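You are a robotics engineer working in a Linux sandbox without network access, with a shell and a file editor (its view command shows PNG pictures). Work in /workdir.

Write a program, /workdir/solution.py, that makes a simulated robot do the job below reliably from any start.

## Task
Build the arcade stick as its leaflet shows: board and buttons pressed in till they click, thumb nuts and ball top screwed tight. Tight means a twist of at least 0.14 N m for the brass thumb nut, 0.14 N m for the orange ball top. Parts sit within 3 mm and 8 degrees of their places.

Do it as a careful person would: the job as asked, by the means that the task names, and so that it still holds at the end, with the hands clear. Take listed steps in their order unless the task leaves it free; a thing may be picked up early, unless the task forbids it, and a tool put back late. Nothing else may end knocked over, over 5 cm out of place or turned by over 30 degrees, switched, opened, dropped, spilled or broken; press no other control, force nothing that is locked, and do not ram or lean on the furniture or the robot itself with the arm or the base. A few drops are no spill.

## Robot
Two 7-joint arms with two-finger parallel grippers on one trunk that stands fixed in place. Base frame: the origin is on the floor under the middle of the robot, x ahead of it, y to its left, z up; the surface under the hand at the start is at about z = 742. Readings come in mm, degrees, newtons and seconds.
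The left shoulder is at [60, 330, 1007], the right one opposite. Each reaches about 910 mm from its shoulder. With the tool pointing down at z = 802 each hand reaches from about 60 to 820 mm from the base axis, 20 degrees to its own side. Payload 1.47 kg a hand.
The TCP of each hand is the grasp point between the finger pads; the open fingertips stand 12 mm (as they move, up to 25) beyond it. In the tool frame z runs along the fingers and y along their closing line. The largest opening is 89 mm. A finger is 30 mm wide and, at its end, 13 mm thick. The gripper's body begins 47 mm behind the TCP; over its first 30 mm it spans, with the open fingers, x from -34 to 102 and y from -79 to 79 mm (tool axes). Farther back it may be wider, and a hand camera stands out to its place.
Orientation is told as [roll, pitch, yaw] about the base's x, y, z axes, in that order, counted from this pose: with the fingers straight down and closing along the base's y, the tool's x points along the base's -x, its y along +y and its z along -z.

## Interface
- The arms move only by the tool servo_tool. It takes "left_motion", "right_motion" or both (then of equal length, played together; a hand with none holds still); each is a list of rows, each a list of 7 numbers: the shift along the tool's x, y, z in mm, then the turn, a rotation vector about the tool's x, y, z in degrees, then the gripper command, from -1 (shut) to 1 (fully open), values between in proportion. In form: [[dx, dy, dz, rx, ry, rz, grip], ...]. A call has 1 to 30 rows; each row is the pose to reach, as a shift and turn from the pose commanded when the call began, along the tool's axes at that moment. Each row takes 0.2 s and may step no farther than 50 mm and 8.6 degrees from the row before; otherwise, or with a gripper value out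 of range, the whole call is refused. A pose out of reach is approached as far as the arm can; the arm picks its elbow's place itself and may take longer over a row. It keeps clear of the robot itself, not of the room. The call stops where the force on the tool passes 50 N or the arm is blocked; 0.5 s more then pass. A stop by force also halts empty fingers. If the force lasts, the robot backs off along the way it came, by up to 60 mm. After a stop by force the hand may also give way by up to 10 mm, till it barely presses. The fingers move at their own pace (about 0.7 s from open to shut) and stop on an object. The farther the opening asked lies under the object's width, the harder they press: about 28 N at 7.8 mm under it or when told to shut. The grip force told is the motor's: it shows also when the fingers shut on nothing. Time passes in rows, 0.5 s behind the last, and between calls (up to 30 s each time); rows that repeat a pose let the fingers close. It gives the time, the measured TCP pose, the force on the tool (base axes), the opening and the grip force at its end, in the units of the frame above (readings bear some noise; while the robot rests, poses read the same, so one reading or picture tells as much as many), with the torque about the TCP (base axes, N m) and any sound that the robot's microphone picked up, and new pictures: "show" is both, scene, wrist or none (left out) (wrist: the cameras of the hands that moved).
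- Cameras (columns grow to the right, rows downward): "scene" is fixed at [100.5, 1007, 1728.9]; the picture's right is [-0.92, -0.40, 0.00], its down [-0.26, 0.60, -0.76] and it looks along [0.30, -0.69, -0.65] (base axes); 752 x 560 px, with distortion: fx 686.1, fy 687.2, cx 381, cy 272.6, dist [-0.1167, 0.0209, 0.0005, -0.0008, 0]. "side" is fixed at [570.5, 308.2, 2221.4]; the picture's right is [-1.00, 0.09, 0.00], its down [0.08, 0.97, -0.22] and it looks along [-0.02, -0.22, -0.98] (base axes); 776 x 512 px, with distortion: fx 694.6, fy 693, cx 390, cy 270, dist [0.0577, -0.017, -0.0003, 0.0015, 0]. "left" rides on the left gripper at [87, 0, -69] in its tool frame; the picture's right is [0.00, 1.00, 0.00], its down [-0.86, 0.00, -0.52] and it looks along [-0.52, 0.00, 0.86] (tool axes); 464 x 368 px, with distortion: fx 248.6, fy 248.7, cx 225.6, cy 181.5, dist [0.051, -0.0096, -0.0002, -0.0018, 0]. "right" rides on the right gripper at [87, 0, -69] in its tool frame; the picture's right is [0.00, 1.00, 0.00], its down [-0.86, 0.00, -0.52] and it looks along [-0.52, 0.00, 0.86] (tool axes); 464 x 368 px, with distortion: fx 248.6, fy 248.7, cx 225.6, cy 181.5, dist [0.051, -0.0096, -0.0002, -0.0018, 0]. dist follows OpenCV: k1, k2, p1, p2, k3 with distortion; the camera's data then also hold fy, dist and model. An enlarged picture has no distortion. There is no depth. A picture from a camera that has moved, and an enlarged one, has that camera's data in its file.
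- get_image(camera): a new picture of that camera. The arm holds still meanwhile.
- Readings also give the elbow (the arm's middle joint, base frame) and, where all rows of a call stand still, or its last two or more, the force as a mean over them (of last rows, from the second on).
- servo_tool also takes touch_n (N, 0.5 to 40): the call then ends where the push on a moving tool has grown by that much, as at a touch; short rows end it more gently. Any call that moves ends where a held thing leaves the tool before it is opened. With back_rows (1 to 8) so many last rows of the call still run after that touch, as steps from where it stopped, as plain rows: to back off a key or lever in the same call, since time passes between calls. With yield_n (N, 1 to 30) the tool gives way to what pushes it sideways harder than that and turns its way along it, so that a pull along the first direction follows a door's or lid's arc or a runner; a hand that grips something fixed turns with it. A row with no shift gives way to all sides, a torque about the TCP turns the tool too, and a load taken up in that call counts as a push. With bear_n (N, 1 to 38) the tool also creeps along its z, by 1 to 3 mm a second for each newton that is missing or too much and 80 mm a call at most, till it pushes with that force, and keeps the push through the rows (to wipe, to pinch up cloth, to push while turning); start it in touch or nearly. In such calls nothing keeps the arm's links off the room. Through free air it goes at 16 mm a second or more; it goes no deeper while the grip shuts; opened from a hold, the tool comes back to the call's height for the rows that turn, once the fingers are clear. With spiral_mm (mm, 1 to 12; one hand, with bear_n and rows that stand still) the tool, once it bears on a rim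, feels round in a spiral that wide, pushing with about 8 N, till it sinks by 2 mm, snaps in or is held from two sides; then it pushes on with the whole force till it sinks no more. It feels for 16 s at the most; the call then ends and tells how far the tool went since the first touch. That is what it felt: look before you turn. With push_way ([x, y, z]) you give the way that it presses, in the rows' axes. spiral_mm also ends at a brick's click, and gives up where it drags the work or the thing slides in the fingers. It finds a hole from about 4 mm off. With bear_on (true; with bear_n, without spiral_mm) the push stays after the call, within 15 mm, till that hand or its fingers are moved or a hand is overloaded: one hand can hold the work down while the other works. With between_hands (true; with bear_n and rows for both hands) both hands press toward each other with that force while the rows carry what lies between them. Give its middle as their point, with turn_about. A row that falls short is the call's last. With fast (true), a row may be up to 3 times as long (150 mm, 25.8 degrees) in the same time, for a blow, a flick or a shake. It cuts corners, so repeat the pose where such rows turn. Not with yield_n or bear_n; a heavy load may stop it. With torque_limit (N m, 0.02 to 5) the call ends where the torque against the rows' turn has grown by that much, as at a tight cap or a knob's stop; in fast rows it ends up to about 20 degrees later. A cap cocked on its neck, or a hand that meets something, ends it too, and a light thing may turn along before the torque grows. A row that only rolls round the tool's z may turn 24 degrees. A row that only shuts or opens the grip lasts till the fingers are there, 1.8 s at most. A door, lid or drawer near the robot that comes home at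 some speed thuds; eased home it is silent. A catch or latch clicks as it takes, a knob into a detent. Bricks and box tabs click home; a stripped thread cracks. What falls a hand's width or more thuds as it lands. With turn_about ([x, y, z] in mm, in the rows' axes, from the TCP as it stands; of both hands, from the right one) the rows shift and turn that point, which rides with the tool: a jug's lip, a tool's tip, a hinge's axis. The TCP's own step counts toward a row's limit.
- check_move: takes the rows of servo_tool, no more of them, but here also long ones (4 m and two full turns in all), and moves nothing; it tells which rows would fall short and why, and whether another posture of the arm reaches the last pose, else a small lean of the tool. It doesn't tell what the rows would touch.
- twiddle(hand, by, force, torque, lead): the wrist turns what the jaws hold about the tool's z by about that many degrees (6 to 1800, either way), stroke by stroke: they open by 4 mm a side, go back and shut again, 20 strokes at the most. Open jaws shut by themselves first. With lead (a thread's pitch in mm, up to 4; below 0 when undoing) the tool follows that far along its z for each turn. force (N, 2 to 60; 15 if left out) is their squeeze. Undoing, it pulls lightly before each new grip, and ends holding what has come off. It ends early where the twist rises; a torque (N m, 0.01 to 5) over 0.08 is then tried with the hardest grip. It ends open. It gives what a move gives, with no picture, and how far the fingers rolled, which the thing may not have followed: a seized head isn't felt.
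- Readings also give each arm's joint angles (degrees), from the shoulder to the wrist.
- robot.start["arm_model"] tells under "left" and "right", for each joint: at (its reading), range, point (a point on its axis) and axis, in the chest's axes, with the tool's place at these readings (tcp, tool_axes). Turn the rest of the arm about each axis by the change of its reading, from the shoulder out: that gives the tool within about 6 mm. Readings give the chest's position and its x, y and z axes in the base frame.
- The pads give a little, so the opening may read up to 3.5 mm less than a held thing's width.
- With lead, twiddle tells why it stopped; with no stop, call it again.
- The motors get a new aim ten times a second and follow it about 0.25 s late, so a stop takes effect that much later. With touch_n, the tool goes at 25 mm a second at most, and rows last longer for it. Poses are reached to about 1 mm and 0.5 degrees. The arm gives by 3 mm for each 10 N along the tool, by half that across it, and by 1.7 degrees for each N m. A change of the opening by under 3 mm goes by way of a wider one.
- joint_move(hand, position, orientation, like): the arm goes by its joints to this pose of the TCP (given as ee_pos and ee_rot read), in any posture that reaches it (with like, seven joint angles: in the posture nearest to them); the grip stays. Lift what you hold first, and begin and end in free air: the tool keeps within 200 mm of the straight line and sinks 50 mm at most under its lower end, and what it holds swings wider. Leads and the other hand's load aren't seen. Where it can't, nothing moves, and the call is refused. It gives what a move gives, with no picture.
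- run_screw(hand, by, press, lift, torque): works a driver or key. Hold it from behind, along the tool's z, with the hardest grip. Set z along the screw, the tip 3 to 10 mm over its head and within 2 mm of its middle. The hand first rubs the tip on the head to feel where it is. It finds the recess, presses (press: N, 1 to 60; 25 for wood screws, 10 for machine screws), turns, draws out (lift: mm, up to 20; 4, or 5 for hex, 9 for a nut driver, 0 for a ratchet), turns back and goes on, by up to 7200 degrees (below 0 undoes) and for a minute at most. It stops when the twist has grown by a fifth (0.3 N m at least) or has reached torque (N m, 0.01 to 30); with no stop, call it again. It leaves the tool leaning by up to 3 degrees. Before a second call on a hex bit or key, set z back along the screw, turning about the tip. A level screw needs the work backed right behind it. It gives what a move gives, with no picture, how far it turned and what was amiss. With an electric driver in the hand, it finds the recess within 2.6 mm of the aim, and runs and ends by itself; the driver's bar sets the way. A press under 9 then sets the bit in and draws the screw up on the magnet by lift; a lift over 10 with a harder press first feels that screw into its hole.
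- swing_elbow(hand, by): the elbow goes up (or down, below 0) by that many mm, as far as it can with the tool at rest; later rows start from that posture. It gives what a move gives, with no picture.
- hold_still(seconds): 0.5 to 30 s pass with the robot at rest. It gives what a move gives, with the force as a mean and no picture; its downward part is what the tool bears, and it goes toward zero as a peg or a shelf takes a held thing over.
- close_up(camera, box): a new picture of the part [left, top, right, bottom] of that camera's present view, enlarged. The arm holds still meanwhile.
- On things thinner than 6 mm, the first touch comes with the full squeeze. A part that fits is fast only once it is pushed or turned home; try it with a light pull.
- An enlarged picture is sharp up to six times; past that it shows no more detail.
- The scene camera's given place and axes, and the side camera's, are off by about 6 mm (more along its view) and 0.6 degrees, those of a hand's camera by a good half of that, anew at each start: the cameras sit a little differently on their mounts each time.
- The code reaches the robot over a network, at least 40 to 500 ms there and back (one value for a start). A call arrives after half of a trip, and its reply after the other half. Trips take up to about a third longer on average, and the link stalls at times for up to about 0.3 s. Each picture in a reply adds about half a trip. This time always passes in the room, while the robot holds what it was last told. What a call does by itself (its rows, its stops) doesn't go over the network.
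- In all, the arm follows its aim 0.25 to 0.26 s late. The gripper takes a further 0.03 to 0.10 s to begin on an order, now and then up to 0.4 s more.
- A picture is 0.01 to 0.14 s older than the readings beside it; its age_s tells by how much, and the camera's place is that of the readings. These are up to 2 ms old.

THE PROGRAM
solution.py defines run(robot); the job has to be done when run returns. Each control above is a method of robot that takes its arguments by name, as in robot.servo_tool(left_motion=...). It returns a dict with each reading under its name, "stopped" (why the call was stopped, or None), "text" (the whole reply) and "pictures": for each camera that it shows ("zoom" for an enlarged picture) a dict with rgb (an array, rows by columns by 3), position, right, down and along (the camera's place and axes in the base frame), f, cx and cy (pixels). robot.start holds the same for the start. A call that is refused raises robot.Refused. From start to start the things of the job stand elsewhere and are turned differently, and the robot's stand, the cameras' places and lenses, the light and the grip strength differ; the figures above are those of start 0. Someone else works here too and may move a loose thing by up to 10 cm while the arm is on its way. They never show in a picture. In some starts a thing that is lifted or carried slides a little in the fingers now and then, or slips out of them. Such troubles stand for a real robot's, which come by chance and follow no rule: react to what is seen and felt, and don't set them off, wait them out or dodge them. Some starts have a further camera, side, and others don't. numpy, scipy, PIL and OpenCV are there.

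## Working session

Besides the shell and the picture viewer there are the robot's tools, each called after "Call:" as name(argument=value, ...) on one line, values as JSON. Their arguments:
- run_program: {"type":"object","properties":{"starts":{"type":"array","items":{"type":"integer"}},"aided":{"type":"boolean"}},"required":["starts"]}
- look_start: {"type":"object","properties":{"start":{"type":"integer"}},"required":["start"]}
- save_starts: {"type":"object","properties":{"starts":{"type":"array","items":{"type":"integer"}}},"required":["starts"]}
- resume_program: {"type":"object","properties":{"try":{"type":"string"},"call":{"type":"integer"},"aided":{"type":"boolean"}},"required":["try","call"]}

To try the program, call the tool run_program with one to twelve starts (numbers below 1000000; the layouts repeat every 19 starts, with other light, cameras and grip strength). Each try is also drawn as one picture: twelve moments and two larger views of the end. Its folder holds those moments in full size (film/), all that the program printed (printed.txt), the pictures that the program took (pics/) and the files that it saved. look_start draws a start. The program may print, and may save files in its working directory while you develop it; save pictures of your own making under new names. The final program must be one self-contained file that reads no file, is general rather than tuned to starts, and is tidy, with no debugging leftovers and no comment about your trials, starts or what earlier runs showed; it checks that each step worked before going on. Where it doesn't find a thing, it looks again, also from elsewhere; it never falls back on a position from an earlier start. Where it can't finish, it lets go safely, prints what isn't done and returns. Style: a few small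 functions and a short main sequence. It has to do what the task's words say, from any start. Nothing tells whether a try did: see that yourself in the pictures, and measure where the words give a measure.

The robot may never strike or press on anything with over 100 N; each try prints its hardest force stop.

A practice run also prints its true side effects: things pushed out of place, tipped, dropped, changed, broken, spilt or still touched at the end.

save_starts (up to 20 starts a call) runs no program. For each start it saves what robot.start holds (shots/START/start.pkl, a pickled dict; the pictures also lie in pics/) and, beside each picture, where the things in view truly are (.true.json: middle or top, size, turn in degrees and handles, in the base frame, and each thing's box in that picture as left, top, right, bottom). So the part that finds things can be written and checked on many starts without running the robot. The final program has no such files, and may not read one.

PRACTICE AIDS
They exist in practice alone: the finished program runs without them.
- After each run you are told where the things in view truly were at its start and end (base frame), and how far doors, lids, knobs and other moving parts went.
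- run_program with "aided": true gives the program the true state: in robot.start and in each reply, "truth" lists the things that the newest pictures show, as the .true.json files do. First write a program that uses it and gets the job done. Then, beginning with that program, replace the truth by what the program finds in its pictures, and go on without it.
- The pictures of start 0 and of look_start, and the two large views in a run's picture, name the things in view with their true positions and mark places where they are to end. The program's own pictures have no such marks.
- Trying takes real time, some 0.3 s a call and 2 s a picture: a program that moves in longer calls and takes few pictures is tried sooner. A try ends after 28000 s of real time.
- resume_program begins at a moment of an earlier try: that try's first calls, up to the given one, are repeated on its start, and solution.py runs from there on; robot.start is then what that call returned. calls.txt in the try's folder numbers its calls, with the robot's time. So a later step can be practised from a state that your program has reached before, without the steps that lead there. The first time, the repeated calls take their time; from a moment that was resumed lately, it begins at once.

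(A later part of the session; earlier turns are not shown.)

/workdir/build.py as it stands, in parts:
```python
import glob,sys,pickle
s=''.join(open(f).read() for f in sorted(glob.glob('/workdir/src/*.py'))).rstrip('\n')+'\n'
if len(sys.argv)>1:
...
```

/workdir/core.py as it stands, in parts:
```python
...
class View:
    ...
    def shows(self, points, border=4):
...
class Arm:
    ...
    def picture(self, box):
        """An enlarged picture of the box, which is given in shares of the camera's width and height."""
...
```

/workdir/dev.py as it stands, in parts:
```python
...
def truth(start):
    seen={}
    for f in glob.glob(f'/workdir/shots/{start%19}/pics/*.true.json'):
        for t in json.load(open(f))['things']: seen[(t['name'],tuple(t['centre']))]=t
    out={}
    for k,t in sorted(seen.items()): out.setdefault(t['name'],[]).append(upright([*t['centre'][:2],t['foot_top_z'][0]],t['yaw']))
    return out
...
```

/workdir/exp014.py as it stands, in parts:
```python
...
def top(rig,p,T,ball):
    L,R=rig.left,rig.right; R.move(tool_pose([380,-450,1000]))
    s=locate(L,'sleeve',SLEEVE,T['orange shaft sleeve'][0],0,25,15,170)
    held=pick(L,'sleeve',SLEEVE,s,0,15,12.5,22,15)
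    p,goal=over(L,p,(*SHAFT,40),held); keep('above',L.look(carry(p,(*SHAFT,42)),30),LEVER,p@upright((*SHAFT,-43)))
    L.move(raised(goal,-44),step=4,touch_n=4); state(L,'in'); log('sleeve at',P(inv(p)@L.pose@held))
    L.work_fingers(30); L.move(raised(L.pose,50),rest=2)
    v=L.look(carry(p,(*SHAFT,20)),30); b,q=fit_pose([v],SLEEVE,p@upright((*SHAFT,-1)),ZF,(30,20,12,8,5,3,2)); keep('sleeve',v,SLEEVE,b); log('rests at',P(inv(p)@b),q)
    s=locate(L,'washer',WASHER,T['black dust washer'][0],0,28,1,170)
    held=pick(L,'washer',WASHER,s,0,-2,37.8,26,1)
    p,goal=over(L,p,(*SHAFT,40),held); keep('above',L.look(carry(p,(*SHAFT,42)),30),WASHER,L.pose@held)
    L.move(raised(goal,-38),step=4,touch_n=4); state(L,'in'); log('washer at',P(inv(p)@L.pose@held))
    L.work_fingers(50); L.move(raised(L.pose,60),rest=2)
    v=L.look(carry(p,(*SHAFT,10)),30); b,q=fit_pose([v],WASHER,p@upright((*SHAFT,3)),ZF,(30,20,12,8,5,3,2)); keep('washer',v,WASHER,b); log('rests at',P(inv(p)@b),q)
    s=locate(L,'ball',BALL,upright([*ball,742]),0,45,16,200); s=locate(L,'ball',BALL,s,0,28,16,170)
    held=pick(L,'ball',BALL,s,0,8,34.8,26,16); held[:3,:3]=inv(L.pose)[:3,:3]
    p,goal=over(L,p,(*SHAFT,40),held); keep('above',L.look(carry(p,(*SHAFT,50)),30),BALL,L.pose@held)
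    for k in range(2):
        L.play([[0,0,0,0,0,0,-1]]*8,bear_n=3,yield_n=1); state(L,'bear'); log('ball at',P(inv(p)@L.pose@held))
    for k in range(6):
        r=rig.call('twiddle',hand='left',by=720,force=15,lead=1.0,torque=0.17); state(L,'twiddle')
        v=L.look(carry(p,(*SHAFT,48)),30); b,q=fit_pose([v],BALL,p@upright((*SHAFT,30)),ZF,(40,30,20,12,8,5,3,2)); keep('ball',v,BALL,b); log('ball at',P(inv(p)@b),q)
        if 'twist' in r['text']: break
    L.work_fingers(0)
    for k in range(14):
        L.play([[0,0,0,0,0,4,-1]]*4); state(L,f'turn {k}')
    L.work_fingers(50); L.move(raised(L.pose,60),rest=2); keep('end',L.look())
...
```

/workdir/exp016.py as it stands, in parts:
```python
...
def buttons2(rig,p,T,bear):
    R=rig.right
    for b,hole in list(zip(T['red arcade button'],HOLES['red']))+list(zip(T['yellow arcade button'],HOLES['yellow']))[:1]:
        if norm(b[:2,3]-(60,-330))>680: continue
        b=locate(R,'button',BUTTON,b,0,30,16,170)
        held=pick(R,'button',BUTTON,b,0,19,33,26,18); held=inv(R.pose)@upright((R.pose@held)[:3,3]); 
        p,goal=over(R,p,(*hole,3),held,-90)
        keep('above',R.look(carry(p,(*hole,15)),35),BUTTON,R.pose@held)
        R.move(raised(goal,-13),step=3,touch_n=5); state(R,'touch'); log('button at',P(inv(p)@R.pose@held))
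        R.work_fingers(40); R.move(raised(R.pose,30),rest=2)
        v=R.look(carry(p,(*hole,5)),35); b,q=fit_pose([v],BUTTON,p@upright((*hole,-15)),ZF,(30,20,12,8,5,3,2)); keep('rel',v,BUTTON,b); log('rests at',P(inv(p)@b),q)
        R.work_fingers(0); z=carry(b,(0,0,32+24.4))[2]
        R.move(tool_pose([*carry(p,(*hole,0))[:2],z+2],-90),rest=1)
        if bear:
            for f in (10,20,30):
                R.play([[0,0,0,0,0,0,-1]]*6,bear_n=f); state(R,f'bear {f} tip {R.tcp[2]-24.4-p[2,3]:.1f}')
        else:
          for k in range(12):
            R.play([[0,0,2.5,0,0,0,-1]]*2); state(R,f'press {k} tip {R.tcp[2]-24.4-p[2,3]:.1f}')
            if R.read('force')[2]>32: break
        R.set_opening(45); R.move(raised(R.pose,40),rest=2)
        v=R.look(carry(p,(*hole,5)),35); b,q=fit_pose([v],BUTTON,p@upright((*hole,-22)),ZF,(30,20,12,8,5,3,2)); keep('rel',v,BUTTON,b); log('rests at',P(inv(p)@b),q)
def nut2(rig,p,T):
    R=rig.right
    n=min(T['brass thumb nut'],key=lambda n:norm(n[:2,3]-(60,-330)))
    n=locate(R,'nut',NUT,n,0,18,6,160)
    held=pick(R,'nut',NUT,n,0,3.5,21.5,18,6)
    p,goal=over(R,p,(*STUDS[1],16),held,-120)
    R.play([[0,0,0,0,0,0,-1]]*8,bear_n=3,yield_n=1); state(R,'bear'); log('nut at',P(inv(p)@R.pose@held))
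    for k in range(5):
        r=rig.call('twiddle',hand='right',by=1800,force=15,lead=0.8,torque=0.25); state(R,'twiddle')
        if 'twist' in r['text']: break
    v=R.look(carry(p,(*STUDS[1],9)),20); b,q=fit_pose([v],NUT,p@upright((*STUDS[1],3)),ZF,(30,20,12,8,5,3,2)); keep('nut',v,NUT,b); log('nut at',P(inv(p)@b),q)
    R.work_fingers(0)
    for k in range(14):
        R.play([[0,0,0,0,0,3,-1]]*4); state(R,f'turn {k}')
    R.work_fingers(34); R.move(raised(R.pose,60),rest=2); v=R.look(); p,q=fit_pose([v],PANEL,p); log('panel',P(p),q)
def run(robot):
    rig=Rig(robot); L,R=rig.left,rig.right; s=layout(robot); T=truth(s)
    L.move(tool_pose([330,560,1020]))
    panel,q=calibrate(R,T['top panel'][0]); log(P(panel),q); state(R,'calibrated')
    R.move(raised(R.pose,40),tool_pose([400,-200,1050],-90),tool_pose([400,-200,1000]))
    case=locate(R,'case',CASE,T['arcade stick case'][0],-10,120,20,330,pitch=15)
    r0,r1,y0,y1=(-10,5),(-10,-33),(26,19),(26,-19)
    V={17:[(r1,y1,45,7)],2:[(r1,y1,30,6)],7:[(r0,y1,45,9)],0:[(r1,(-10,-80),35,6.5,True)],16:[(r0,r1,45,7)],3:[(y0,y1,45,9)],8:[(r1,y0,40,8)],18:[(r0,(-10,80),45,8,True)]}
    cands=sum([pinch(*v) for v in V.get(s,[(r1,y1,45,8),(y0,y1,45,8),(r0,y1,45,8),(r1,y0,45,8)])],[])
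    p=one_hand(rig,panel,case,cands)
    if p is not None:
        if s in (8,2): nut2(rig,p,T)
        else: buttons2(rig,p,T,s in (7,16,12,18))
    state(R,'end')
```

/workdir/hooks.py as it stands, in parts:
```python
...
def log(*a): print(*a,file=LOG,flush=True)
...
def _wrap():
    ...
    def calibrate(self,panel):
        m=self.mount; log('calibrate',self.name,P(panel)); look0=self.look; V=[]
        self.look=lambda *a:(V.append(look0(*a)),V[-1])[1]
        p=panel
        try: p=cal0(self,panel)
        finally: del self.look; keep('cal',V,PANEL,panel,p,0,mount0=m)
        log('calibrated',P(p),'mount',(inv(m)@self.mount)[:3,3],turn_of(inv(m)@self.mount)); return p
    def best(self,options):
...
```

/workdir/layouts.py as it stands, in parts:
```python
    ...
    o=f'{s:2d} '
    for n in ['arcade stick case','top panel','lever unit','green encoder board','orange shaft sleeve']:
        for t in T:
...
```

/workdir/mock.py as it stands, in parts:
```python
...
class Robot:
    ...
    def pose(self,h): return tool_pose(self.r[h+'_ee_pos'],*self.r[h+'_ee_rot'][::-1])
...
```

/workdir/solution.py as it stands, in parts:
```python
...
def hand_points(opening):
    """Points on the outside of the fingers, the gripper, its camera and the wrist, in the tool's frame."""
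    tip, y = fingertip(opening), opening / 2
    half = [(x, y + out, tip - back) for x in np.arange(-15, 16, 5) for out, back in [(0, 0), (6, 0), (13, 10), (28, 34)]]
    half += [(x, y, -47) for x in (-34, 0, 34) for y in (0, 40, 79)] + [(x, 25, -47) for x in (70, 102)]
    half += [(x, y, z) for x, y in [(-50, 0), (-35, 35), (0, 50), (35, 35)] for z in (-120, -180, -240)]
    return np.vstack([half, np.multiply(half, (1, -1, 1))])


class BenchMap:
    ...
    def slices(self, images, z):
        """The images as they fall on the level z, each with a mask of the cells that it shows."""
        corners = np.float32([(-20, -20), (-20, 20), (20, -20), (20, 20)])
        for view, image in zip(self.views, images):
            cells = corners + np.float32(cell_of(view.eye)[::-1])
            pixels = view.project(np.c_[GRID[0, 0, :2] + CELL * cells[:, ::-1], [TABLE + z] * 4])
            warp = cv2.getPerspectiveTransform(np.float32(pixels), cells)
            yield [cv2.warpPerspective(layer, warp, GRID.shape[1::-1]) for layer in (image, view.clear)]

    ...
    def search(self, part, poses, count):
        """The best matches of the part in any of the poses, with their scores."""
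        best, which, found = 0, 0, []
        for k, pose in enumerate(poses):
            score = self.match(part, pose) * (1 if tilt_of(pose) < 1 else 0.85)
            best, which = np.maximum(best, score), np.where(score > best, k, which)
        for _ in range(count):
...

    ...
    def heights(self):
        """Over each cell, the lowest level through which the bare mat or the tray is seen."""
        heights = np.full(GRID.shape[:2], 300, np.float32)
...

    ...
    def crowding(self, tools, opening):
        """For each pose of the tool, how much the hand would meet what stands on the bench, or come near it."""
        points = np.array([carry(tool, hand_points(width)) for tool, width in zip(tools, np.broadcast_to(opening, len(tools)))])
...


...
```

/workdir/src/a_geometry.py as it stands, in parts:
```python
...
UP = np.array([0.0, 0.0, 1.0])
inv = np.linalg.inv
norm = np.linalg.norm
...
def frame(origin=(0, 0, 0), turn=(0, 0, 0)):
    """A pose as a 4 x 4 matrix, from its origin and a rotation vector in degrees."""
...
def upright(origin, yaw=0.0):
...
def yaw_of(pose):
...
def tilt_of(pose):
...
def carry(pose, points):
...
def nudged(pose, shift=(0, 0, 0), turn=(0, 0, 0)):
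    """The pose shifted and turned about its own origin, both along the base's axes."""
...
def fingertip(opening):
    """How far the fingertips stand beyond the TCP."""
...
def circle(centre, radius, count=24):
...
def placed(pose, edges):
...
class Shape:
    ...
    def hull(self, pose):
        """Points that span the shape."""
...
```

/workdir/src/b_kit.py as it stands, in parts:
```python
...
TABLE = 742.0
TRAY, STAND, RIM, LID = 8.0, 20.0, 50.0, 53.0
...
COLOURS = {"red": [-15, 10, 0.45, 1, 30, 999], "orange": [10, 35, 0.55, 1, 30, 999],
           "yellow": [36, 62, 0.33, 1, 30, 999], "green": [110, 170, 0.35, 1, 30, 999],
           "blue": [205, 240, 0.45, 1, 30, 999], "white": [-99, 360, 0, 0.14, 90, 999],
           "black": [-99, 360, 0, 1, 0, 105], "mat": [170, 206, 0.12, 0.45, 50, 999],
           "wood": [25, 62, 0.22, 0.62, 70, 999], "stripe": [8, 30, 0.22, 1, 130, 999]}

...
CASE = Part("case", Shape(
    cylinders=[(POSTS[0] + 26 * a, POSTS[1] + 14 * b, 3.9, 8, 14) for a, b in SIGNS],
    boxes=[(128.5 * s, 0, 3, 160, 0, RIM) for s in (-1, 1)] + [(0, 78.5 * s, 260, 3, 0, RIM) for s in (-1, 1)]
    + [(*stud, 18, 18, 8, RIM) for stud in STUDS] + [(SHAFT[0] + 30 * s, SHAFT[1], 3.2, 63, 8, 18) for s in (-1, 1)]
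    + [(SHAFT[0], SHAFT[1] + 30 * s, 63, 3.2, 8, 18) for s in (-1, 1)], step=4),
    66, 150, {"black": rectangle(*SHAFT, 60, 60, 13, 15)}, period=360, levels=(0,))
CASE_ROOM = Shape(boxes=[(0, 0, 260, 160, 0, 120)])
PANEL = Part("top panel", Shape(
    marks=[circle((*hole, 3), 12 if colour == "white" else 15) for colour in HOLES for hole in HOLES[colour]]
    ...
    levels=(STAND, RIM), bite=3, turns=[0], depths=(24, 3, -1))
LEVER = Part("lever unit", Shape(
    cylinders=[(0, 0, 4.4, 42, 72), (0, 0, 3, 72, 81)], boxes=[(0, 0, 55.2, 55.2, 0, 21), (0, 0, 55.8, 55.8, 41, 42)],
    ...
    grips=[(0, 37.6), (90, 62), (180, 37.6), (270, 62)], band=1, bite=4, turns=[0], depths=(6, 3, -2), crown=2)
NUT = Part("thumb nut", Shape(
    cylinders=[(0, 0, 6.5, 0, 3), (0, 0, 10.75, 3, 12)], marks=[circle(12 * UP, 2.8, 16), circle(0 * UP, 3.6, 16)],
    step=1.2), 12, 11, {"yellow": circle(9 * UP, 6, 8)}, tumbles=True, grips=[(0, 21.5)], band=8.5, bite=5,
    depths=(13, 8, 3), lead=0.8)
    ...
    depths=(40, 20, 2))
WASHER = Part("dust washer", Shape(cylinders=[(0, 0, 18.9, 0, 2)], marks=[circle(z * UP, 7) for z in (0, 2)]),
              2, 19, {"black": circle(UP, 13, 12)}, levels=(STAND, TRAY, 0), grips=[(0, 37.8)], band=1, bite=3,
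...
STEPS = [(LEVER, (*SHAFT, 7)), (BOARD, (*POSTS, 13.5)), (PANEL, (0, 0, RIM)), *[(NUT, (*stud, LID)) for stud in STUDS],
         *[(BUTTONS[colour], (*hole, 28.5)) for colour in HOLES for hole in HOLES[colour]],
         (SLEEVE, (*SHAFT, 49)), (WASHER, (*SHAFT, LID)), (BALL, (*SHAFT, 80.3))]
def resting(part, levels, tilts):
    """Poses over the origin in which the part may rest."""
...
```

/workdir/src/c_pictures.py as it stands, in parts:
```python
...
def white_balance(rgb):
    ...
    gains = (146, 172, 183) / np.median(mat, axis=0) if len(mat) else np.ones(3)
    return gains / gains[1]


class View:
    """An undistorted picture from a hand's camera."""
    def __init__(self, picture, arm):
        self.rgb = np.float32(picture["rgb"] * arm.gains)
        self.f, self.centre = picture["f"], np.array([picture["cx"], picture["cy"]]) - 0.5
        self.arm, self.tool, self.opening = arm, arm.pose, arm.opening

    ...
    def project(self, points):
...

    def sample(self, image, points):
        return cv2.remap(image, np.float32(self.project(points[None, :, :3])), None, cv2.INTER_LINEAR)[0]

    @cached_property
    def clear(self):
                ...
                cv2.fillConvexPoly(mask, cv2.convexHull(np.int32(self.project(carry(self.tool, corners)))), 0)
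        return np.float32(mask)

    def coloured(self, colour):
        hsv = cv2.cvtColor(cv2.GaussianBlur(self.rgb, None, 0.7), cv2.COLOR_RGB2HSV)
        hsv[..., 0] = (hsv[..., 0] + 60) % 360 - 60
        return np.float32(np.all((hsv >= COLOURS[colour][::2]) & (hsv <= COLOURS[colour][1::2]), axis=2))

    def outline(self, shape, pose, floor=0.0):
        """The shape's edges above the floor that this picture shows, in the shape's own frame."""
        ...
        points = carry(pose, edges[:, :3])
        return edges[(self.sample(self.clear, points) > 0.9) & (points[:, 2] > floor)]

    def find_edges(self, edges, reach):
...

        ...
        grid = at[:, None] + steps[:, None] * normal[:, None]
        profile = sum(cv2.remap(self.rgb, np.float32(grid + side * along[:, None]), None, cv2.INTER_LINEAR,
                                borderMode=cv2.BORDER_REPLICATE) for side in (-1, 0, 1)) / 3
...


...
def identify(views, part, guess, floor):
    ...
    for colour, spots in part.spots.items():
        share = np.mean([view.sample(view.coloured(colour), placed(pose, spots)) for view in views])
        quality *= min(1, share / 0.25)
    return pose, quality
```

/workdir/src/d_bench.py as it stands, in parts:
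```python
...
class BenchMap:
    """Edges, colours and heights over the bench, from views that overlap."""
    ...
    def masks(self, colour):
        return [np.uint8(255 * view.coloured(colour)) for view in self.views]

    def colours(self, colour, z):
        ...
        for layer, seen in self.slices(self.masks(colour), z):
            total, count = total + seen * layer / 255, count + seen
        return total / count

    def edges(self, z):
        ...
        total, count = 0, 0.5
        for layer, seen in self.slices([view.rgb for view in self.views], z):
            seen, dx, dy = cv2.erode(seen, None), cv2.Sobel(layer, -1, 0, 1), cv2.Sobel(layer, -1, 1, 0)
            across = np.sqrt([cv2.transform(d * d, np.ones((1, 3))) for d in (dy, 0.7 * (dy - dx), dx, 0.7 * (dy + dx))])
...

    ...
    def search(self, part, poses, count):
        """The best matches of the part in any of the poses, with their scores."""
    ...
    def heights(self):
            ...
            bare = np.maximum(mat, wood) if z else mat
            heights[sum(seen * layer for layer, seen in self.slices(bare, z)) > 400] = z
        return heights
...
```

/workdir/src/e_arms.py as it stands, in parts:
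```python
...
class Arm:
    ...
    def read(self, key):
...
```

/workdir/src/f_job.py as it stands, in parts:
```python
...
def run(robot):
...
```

```bash
cd /workdir && cp -r src src_017 && python3 - <<'E'
import re
p='src/c_pictures.py'; s=open(p).read()
s=s.replace('''        self.rgb = np.float32(picture["rgb"] * arm.gains)
        self.f, self.centre = picture["f"], np.array([picture["cx"], picture["cy"]]) - 0.5
''','''        self.rgb, self.f = np.uint8(picture["rgb"]), picture["f"]
        self.centre = np.array([picture["cx"], picture["cy"]]) - 0.5
''')
s=s.replace('''    def sample(self, image, points):
        return cv2.remap(image, np.float32(self.project(points[None, :, :3])), None, cv2.INTER_LINEAR)[0]
''','''    def sample(self, image, points):
        return cv2.remap(image, np.float32(self.project(points[None, :, :3])), None, cv2.INTER_NEAREST)[0]
''')
s=s.replace("        return np.float32(mask)\n","        return mask\n")
s=s.replace('''        hsv = cv2.cvtColor(cv2.GaussianBlur(self.rgb, None, 0.7), cv2.COLOR_RGB2HSV)
        hsv[..., 0] = (hsv[..., 0] + 60) % 360 - 60
        return np.float32(np.all((hsv >= COLOURS[colour][::2]) & (hsv <= COLOURS[colour][1::2]), axis=2))
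''','''        """1 where the picture has the colour."""
        hsv = cv2.cvtColor(cv2.GaussianBlur(self.rgb * self.arm.gains, None, 0.7), cv2.COLOR_RGB2HSV)
        hsv[..., 0] -= 360 * (hsv[..., 0] > 300)
        return cv2.inRange(hsv, *np.reshape(COLOURS[colour], (3, 2)).T.astype(float)) // 255
''')
s=s.replace("return gains / gains[1]","return np.float32(gains / gains[1])")
s=s.replace("(self.sample(self.clear, points) > 0.9)","(self.sample(self.clear, points) > 0)")
s=s.replace("cv2.remap(self.rgb, np.float32(grid","cv2.remap(np.float32(self.rgb), np.float32(grid")
open(p,'w').write(s)
E
cat > offl.py <<'E'
import os,glob,types,pickle,time,json,sys
for f in sorted(glob.glob('/workdir/src/*.py')): exec(compile(open(f).read(),f,'exec'))
np.set_printoptions(suppress=True,linewidth=180,precision=2)
PARTS={p.name:p for p,_ in STEPS}; PARTS['case']=CASE
def P(pose): return f'{pose[:3,3].round(1).tolist()} yaw {yaw_of(pose):.1f} tilt {tilt_of(pose):.1f}'
def unpack(d,mounts=None):
    v=View.__new__(View); v.rgb=cv2.imdecode(d['rgb'],1); v.f,v.centre,v.tool,v.opening=d['f'],d['centre'],d['tool'],d['opening']
    v.arm=types.SimpleNamespace(name=d['arm'],mount=mounts[d['arm']] if mounts else d['mount'],gains=np.float32(d['gains'])); return v
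def load(f):
    K=pickle.load(open(f,'rb')); K['views']=[unpack(d) for d in K['views']]; K['part']=PARTS[K['part']]; return K
def survey(f):
    K=pickle.load(open(f.replace('0.pkl','1.pkl'),'rb')); K['views']=[unpack(d,K['mounts']) for d in pickle.load(open(f,'rb'))['views']]; return K
def draw(v,E=None):
    im=v.rgb.copy()
    if E is not None:
      for u,w in v.project(E[:,:3]):
        if abs(u)<3000 and abs(w)<3000: cv2.circle(im,(int(u*16),int(w*16)),12,(255,0,255),-1,cv2.LINE_AA,4)
    return im[...,::-1]
def show(views,part,pose,floor=0): return np.hstack([draw(v,placed(pose,v.outline(part.shape,pose,floor))) for v in views])
def truth(start):
    seen={}
    for f in glob.glob(f'/workdir/shots/{start%19}/pics/*.true.json'):
        for t in json.load(open(f))['things']: seen[(t['name'],tuple(t['centre']))]=t
    out={}
    for k,t in sorted(seen.items()): out.setdefault(t['name'],[]).append(upright([*t['centre'][:2],t['foot_top_z'][0]],t['yaw']))
    return out
NAMES={'thumb nut':'brass thumb nut','red button':'red arcade button','yellow button':'yellow arcade button','green button':'green arcade button','sleeve':'orange shaft sleeve','dust washer':'black dust washer','board':'green encoder board','lever unit':'lever unit','top panel':'top panel','case':'arcade stick case'}
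E
cat > t8.py <<'E'
exec(open('offl.py').read())
import cProfile,pstats,resource
S=survey('runs/017_start0/k001_survey0.pkl')
def f():
    M=BenchMap(S['views'])
    for part in [CASE]+list(Counter(p for p,_ in STEPS)):
        t=time.time()
        poses=resting(part,part.levels,[0])+(resting(part,[0],(40,90,180)) if part.tumbles else [])
        M.search(part,poses,3); print(part.name,len(poses),round(time.time()-t,1))
    M.heights
cProfile.run('f()','/tmp/prof'); pstats.Stats('/tmp/prof').sort_stats('tottime').print_stats(12); print(resource.getrusage(0).ru_maxrss/1e3)
E
sed -i 's/np.uint8(255 \* view.coloured(colour))/255 * view.coloured(colour)/; s/total + seen \* layer \/ 255, count + seen/total + np.float32(seen * layer) \/ 255, count + np.float32(seen)/; s/sum(seen \* layer for/sum(np.float32(seen * layer) for/; s/self.slices(\[view.rgb for/self.slices([np.float32(view.rgb) for/; s/seen, dx, dy = cv2.erode(seen, None)/seen, dx, dy = np.float32(cv2.erode(seen, None))/' src/d_bench.py; python3 t8.py 2>&1 | cut -c1-150
```

```text
case 155 8.4
lever unit 117 6.8
board 114 2.9
top panel 310 9.8
thumb nut 27 1.2
red button 39 1.8
yellow button 39 1.2
green button 39 1.2
blue button 39 1.4
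white button 31 1.4
sleeve 27 1.2
dust washer 3 0.3
ball top 2 0.1
Mon Dec 21 13:28:38 2026    /tmp/prof

         1274422 function calls (1274396 primitive calls) in 38.336 seconds

   Ordered by: internal time
   List reduced from 187 to 12 due to restriction <12>

   ncalls  tottime  percall  cumtime  percall filename:lineno(function)
    81060   19.200    0.000   19.200    0.000 {warpAffine}
     3936    4.894    0.001    4.894    0.001 {warpPerspective}
     1767    3.630    0.002   33.614    0.019 /workdir/src/d_bench.py:64(mean)
       22    2.929    0.133    6.274    0.285 /workdir/src/d_bench.py:53(edges)
     1264    1.107    0.001    1.212    0.001 /workdir/src/a_geometry.py:130(contains)
     1056    0.591    0.001    0.591    0.001 {Sobel}
   243193    0.527    0.000    0.527    0.000 {built-in method builtins.round}
     1264    0.525    0.000    1.806    0.001 /workdir/src/a_geometry.py:142(hides)
       13    0.524    0.040   36.690    2.822 /workdir/src/d_bench.py:80(search)
      240    0.474    0.002    0.765    0.003 /workdir/src/c_pictures.py:47(coloured)
     2112    0.415    0.000    0.415    0.000 {transform}
       47    0.379    0.008    3.799    0.081 /workdir/src/d_bench.py:46(colours)


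287.116
```

```bash
cd /workdir && cat > src/d_bench.py <<'E'
# ---------------------------------------------------------------- the map of the bench

CELL, BORDER = 2.0, 80
GRID = np.stack(np.mgrid[160:900:CELL, -640:580:CELL, TABLE:TABLE + 1], -1)[:, :, 0]
ROWS, COLUMNS = SIZE = GRID.shape[:2]


def cell_of(points):
    cells = np.round((np.asarray(points)[..., :2] - GRID[0, 0, :2]) / CELL).astype(int)
    return tuple(np.moveaxis(np.clip(cells, 0, np.subtract(SIZE, 1)), -1, 0))


class Scan:
    """Views of the bench that overlap. What they agree on at some level is at that level."""

    def __init__(self, views):
        self.views, self.layers = views, {}

    def slices(self, images, z):
        """The images as they fall on the level z, each with a mask of the cells that it shows."""
        corners = np.float32([(-20, -20), (-20, 20), (20, -20), (20, 20)])
        for view, image in zip(self.views, images):
            cells = corners + np.float32(cell_of(view.eye)[::-1])
            pixels = view.project(np.c_[GRID[0, 0, :2] + CELL * cells[:, ::-1], [TABLE + z] * 4])
            warp = cv2.getPerspectiveTransform(np.float32(pixels), cells)
            yield [np.float32(cv2.warpPerspective(layer, warp, SIZE[::-1])) for layer in (image, view.clear)]

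    def layer(self, colour, z):
        """In what share of the views each cell has the colour or, without one, an edge in each of four directions."""
        if (colour, z) not in self.layers:
            total, count = 0, 0.5
            for image, seen in self.slices([view.coloured(colour) if colour else view.rgb for view in self.views], z):
                if not colour:
                    dx, dy, seen = cv2.Sobel(image, -1, 0, 1), cv2.Sobel(image, -1, 1, 0), cv2.erode(seen, None)
                    across = np.sqrt([cv2.transform(d * d, np.ones((1, 3)))
                                      for d in (dy, 0.7 * (dy - dx), dx, 0.7 * (dy + dx))])
                    image = np.clip((across - 0.6 * across[[2, 3, 0, 1]]) * 2.8, 0, 255)
                total, count = total + seen * image, count + seen
            self.layers[colour, z] = [np.pad(share, BORDER) for share in np.uint8(total / count).reshape(-1, *SIZE)]
        return self.layers[colour, z]

    def support(self, edges, colour=None):
        """How well the views show the edges, or the colour along them, when they are shifted to each cell."""
        total = np.zeros(SIZE, np.uint16)
        ways = np.round(np.degrees(np.arctan2(edges[:, 4], edges[:, 3])) / 45) % 4 * (not colour)
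        for row, column, level, way in np.int32(np.c_[np.round(edges[:, :3] / (CELL, CELL, 4)), ways]):
            total += self.layer(colour, 4 * level)[way][BORDER + row:, BORDER + column:][:ROWS, :COLUMNS]
        return total / np.float32(255 * len(edges))

    def search(self, part, poses, count):
        """The best matches of the part in any of the poses, with their scores."""
        best, which, found = np.zeros(SIZE, np.float32), np.zeros(SIZE, int), []
        for k, pose in enumerate(poses):
            edges = placed(pose, part.shape.outline(carry(inv(pose), 500 * UP)))
            edges = edges[abs(edges[:, 5]) < 0.8]
            score = self.support(edges[::len(edges) // 80 + 1]) * (1 if tilt_of(pose) < 1 else 0.8)
            for colour, spots in part.spots.items():
                score *= self.support(placed(pose, spots), colour)
            which[score > best], best = k, np.maximum(best, score)
        for _ in range(count):
            cell = np.unravel_index(best.argmax(), SIZE)
            found.append((nudged(poses[which[cell]], GRID[cell]), best[cell]))
            best[norm(GRID - GRID[cell], axis=2) < part.radius + 12] = 0
        return found

    def heights(self):
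        """Over each cell, the lowest level through which the bare mat or the tray is seen."""
        heights = np.full(SIZE, 300, np.float32)
        mat, wood = ([cv2.morphologyEx(view.coloured(colour), cv2.MORPH_OPEN, np.ones((size, size))) for view in self.views]
                     for colour, size in [("mat", 3), ("wood", 7)])
        for z in (230, 180, 140, 110, 90, 70, 55, 42, 32, 24, 16, TRAY, 0):
            bare = map(np.maximum, mat, wood) if z else mat
            heights[sum(seen * image for image, seen in self.slices(bare, z)) > 400] = z
        before_edge = np.cumsum(heights < 30, axis=0) == 0
        return np.where(before_edge & (GRID[..., 0] < 330), heights.clip(max=30), heights)


def footprint(part, pose, margin):
    mask = np.ones(SIZE, np.uint8)
    cv2.fillConvexPoly(mask, cv2.convexHull(np.int32(cell_of(part.shape.hull(pose))[::-1]).T.copy()), 0)
    return CELL * cv2.distanceTransform(mask, cv2.DIST_L2, 5) <= margin


def hand_points(opening):
    """Points on the outside of the fingers, the gripper, its camera and the wrist, in the tool's frame."""
    tip, y = fingertip(opening), opening / 2
    half = [(x, y + out, tip - back) for x in np.arange(-15, 16, 5) for out, back in [(0, 0), (6, 0), (13, 10), (28, 34)]]
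    half += [(x, y, -47) for x in (-34, 0, 34) for y in (0, 40, 79)] + [(x, 25, -47) for x in (70, 102)]
    half += [(x, y, z) for x, y in [(-50, 0), (-35, 35), (0, 50), (35, 35)] for z in (-120, -180, -240)]
    return np.vstack([half, np.multiply(half, (1, -1, 1))])


@dataclass
class Bench:
    """How high things stand over each cell of the bench."""
    heights: np.ndarray

    def stamp(self, part, pose):
        self.heights[footprint(part, pose, 4)] = pose[2, 3] - TABLE + part.height

    def clear(self, part, pose):
        cells, level = footprint(part, pose, 6), part.shape.hull(pose)[:, 2].min() - TABLE
        self.heights[cells] = np.minimum(self.heights[cells], max(0, round(level) - 6))

    def crowding(self, tools, opening):
        """For each pose of the tool, how much the hand would meet what stands on the bench, or come near it."""
        openings = np.broadcast_to(opening, len(tools))
        points, cost = np.array([carry(tool, hand_points(width)) for tool, width in zip(tools, openings)]), 0
        for size, weight in [(3, 1.0), (9, 0.15)]:
            tops = cv2.dilate(self.heights, np.ones((size, size)))[cell_of(points)]
            cost += weight * np.clip(TABLE + tops + size - points[..., 2], 0, 25).sum(1, where=tops > 0)
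        return cost


E
python3 - <<'E'
p='/workdir/src/c_pictures.py'; s=open(p).read()
s=s.replace('''        """1 where the picture has the colour."""
''','''        """255 where the picture has the colour."""
''').replace(".astype(float)) // 255",".astype(float))")
s=s.replace("placed(pose, spots)) for view in views])\n","placed(pose, spots)) for view in views]) / 255\n")
open(p,'w').write(s)
p='/workdir/src/b_kit.py'; s=open(p).read()
s=s.replace('''"wood": [25, 62, 0.22, 0.62, 70, 999], "stripe": [8, 30, 0.22, 1, 130, 999]}''','''"wood": [25, 62, 0.22, 0.62, 70, 999], "stripe": [8, 30, 0.22, 1, 130, 999],
           "brass": [36, 66, 0.16, 0.9, 40, 999]}''').replace('{"yellow": circle(9 * UP, 6, 8)}','{"brass": circle(9 * UP, 6, 8)}')
open(p,'w').write(s)
E
cat > t8.py <<'E'
exec(open('offl.py').read())
import cProfile,pstats,resource
print(resource.getrusage(0).ru_maxrss/1e3)
S=survey('runs/017_start0/k001_survey0.pkl')
def f():
    M=Scan(S['views'])
    for part in [CASE]+list(Counter(p for p,_ in STEPS)):
        t=time.time()
        poses=resting(part,part.levels,[0])+(resting(part,[0],(40,90,180)) if part.tumbles else [])
        M.search(part,poses,3); print(part.name,len(poses),round(time.time()-t,1))
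    M.heights(); print(len(M.layers),[k for k in M.layers])
cProfile.run('f()','/tmp/prof'); pstats.Stats('/tmp/prof').sort_stats('tottime').print_stats(10); print(resource.getrusage(0).ru_maxrss/1e3)
E
python3 t8.py 2>&1 | cut -c1-150
```

```text
94.428
case 155 3.4
lever unit 117 4.3
board 114 0.9
top panel 310 2.2
thumb nut 27 1.0
red button 39 1.3
yellow button 39 1.2
green button 39 0.9
blue button 39 1.0
white button 31 1.0
sleeve 27 1.1
dust washer 3 0.5
ball top 2 0.0
71 [(None, np.int32(8)), (None, np.int32(16)), (None, np.int32(0)), (None, np.int32(48)), ('black', np.int32(12)), (None, np.int32(20)), (None, np.int
Mon Dec 21 13:29:39 2026    /tmp/prof

         1021953 function calls (1021927 primitive calls) in 19.724 seconds

   Ordered by: internal time
   List reduced from 191 to 10 due to restriction <10>

   ncalls  tottime  percall  cumtime  percall filename:lineno(function)
     4032    4.336    0.001    4.336    0.001 {warpPerspective}
     1767    3.232    0.002   15.349    0.009 /workdir/src/d_bench.py:42(support)
    81060    2.692    0.000   12.028    0.000 /workdir/src/d_bench.py:28(layer)
     1224    2.332    0.002    3.818    0.003 /workdir/src/c_pictures.py:47(coloured)
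     1264    1.009    0.001    1.100    0.001 /workdir/src/a_geometry.py:130(contains)
     1224    0.860    0.001    0.860    0.001 {GaussianBlur}
       13    0.519    0.040   17.994    1.384 /workdir/src/d_bench.py:50(search)
     1056    0.508    0.000    0.508    0.000 {Sobel}
     1264    0.491    0.000    1.655    0.001 /workdir/src/a_geometry.py:142(hides)
     1224    0.390    0.000    0.390    0.000 {inRange}


194.352
```

```bash
cd /workdir && cat > t8.py <<'E'
exec(open('offl.py').read())
cv2.setNumThreads(1)
for s in map(int,sys.argv[1:]):
    S=survey(f'runs/017_start{s}/k001_survey0.pkl'); M=Scan(S['views']); T=truth(s); o=f'{s:2d}'; R={}
    for part,n in Counter(p for p,_ in STEPS[3:]).items():
        poses=resting(part,part.levels,[0])+(resting(part,[0],(40,90,180)) if part.tumbles else [])
        F=R[part.name]=M.search(part,poses,n+3); o+=f'  {part.name[:4]}'
        for k,(p,q) in enumerate(F[:n+2 if part is NUT else n+1]):
            tr=T.get(NAMES.get(part.name)); c=carry(p,part.middle); ok='' if tr is None else '+' if any(norm(c[:2]-x[:2,3])<9 for x in tr) else '-'
            o+=('|' if k==n else ' ')+f'{q*100:.0f}{ok}'+('t' if tilt_of(p)>1 else '')
    print(o,flush=True); pickle.dump((R,M.heights()),open(f'/tmp/found{s}.pkl','wb'))
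E
ls runs/017_start*/k001_survey1.pkl | wc -l; (python3 t8.py 0 1 2 4 5 > /tmp/a.txt 2>&1 & python3 t8.py 11 12 13 15 17 9 > /tmp/b.txt 2>&1; wait); cat /tmp/a.txt /tmp/b.txt
```

```text
10
 0  thum 89+ 83+ 80+ 75+|61- 59-  red  84+ 76+|40-  yell 85+ 82+|43-  gree 87+ 83+|51-  blue 86 85|30  whit 69 68|65  slee 82+|56-  dust 74+|44-  ball 84|21
 1  thum 90+ 88+ 86+ 83+|59- 56-t  red  88+ 86+|37-  yell 84+ 79+|49-t  gree 85+ 84+|57-  blue 85 78|32  whit 72 69|65  slee 68+|59-  dust 73+|42-  ball 83|22
 2  thum 90+ 89+ 87+ 85+|58- 56-  red  87+ 82+|37-  yell 85+ 82+|44-t  gree 81+ 81+|51-  blue 80 78|30  whit 69 69|68  slee 68+|57-  dust 69+|45-  ball 85|16
 4  thum 87+ 85+ 81+ 77+|62- 55-t  red  66+ 56+|38-t  yell 84+ 82+|49-t  gree 81+ 73+|49-t  blue 83 78|32  whit 80 70|64  slee 83+|66-  dust 82+|46-  ball 81|24
 5  thum 88+ 86+ 78+ 74+|58- 56-  red  76+ 76+|39-  yell 84+ 76+|41-t  gree 86+ 86+|52-  blue 85 84|25t  whit 71 70|68  slee 76+|59-  dust 61+|40-  ball 86|17
11  thum 89+ 89+ 88+ 68+|59- 56-  red  88+ 87+|31-t  yell 88+ 80+|54-t  gree 83+ 76+|47-  blue 86 83|29t  whit 73 70|59  slee 79+|52-  dust 69+|51-  ball 82|18
12  thum 85+ 81+ 80+ 56-|56- 55-t  red  88+ 84+|41-  yell 85+ 83+|56-t  gree 85+ 83+|58-  blue 84 83|36  whit 77 72|72  slee 75+|59-  dust 75+|50-  ball 84|18
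13  thum 88+ 86+ 80+ 64+|59- 58-t  red  87+ 84+|42-  yell 83+ 81+|53-t  gree 85+ 85+|48-  blue 81 78|39  whit 71 68|58  slee 74+|47-t  dust 74+|43-  ball 83|17
15  thum 81+ 77+ 76+ 70+|57- 56-  red  86+ 82+|35-  yell 81+ 72+|46-  gree 85+ 83+|55-  blue 86 82|32  whit 69 65|64  slee 74+|62-  dust 73+|42-  ball 79|18
17  thum 68+ 67+ 62+ 58+|57- 52-  red  86+ 84+|32-  yell 65+ 54+t|38-  gree 85+ 81+|50-  blue 85 81|25t  whit 67 67|66  slee 79+|44-t  dust 61+|38-  ball 70|16
Traceback (most recent call last):
  File "/workdir/t8.py", line 4, in <module>
    S=survey(f'runs/017_start{s}/k001_survey0.pkl'); M=Scan(S['views']); T=truth(s); o=f'{s:2d}'; R={}
  File "<string>", line 12, in survey
FileNotFoundError: [Errno 2] No such file or directory: 'runs/017_start9/k001_survey1.pkl'
```

```bash
cd /workdir && cat > t9.py <<'E'
exec(open('offl.py').read())
def crop(views,c,r=36):
    best=None
    for v in views:
        u=v.project(c); 
        if not(r<u[0]<464-r and r<u[1]<374-r) or not v.clear[int(u[1]),int(u[0])] or carry(inv(v.camera),c)[2]<50: continue
        d=norm(v.eye-c)
        if best is None or d<best[0]: best=(d,v,u)
    if best is None: return np.zeros((144,144,3),np.uint8)
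    _,v,u=best; u=np.int32(u); return cv2.resize(v.rgb[u[1]-r:u[1]+r,u[0]-r:u[0]+r,::-1],(144,144),interpolation=cv2.INTER_CUBIC)
rows=[]
for s in (0,1,2,5,12,15,17):
    S=survey(f'runs/017_start{s}/k001_survey0.pkl'); R,H=pickle.load(open(f'/tmp/found{s}.pkl','rb')); row=[]
    for n,ks in (('white button',range(4)),('thumb nut',(3,4,5)),('sleeve',(0,1)),('yellow button',(1,2)),('dust washer',(1,))):
        for k in ks:
            p,q=R[n][k]; c=carry(p,PARTS[n].middle); im=crop(S['views'],c).copy(); cv2.putText(im,f'{s} {n[:3]} {q*100:.0f} {c[0]:.0f},{c[1]:.0f}',(1,12),0,0.4,(0,0,255),1); row.append(im)
    rows.append(np.hstack(row))
cv2.imwrite('v/a.png',np.vstack(rows))
print([P(p) for p in truth(12)['brass thumb nut']]); print(open('runs/017_start17/log.txt').read().count('calibrated'))
E
python3 t9.py; grep -h "calibrated" runs/017_start*/log.txt
```

```text
['[468.0, 216.0, 750.0] yaw -103.0 tilt 0.0', '[503.0, 275.0, 750.0] yaw -154.0 tilt 0.0', '[626.0, 311.0, 742.0] yaw 109.0 tilt 0.0', '[733.0, 323.0, 742.0] yaw 33.0 tilt 0.0']
2
calibrated [379.97, 114.96, 762.0] yaw -90.0 tilt 0.0 mount [-1.2  0.9 -6.4] [-0.3 -0.1  0.3]
calibrated [379.99, 115.03, 762.0] yaw -90.0 tilt 0.0 mount [-1.2 -0.9  0. ] [ 0.2  0.2 -0.1]
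calibrated [304.97, 108.63, 762.0] yaw -85.3 tilt 0.0 mount [ 1.1  0.8 -0.6] [-0.1 -0.1 -0.2]
calibrated [305.07, 108.7, 762.0] yaw -85.5 tilt 0.0 mount [-0.2 -0.2  5.8] [-0.1 -0.3  0.2]
calibrated [298.5, 6.73, 762.0] yaw -94.7 tilt 0.0 mount [2.6 1.9 2.1] [ 0.2 -0.4 -0. ]
calibrated [298.48, 6.94, 762.0] yaw -94.7 tilt 0.0 mount [-3.3  1.5  1.2] [ 0.1 -0.4 -0. ]
calibrated [323.59, 186.58, 762.0] yaw -82.6 tilt 0.0 mount [-1.3 -1.2  3.6] [-0.1  0.1  0.2]
calibrated [323.5, 186.63, 762.0] yaw -82.8 tilt 0.0 mount [ 4.7 -1.6 -0.6] [0.2 0.3 0.2]
calibrated [308.94, 224.61, 762.0] yaw -97.2 tilt 0.0 mount [-2.3  4.4  2.9] [-0.1 -0.3 -0.3]
calibrated [308.83, 224.83, 762.0] yaw -97.1 tilt 0.0 mount [-2.3 -0.3  5.1] [ 0.3  0.1 -0.1]
calibrated [311.51, 145.31, 762.0] yaw -98.4 tilt 0.0 mount [ 3.   0.8 -6. ] [0.3 0.5 0.3]
calibrated [311.42, 145.5, 762.0] yaw -98.4 tilt 0.0 mount [-0.6 -0.2 -2.5] [-0.3 -0.  -0. ]
calibrated [353.79, 68.25, 762.0] yaw -97.1 tilt 0.0 mount [-0.4 -1.8 -1.1] [-0.2 -0.2  0.1]
calibrated [353.82, 68.29, 762.0] yaw -97.1 tilt 0.0 mount [0.3 3.5 2.4] [-0.1  0.  -0.3]
calibrated [357.64, 115.83, 762.0] yaw -98.3 tilt 0.0 mount [-0.2 -1.7 -5.7] [ 0.1  0.2 -0.6]
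calibrated [357.62, 115.85, 762.0] yaw -98.6 tilt 0.0 mount [  0.1  -3.2 -12.1] [0.  0.  0.1]
calibrated [448.46, 93.77, 762.0] yaw -89.6 tilt 0.0 mount [-5.5  0.3  3.7] [ 0.3  0.3 -0.2]
calibrated [448.45, 93.72, 762.0] yaw -89.7 tilt 0.0 mount [ 1.6 -2.6  2.1] [ 0.1  0.3 -0. ]
calibrated [381.62, 63.84, 762.0] yaw -90.3 tilt 0.0 mount [ 0. -2. -5.] [ 0.1 -0.2  0.1]
calibrated [381.77, 63.75, 762.0] yaw -90.2 tilt 0.0 mount [-0.2 -1.1 -0. ] [-0.1 -0.4 -0.2]
calibrated [403.84, -35.73, 762.0] yaw -86.1 tilt 0.0 mount [-3.9  4.6 -0.3] [ 0.  -0.1 -0. ]
calibrated [403.69, -35.76, 762.0] yaw -86.4 tilt 0.0 mount [0.1 3.6 4.9] [-0.1  0.1  0.1]
```

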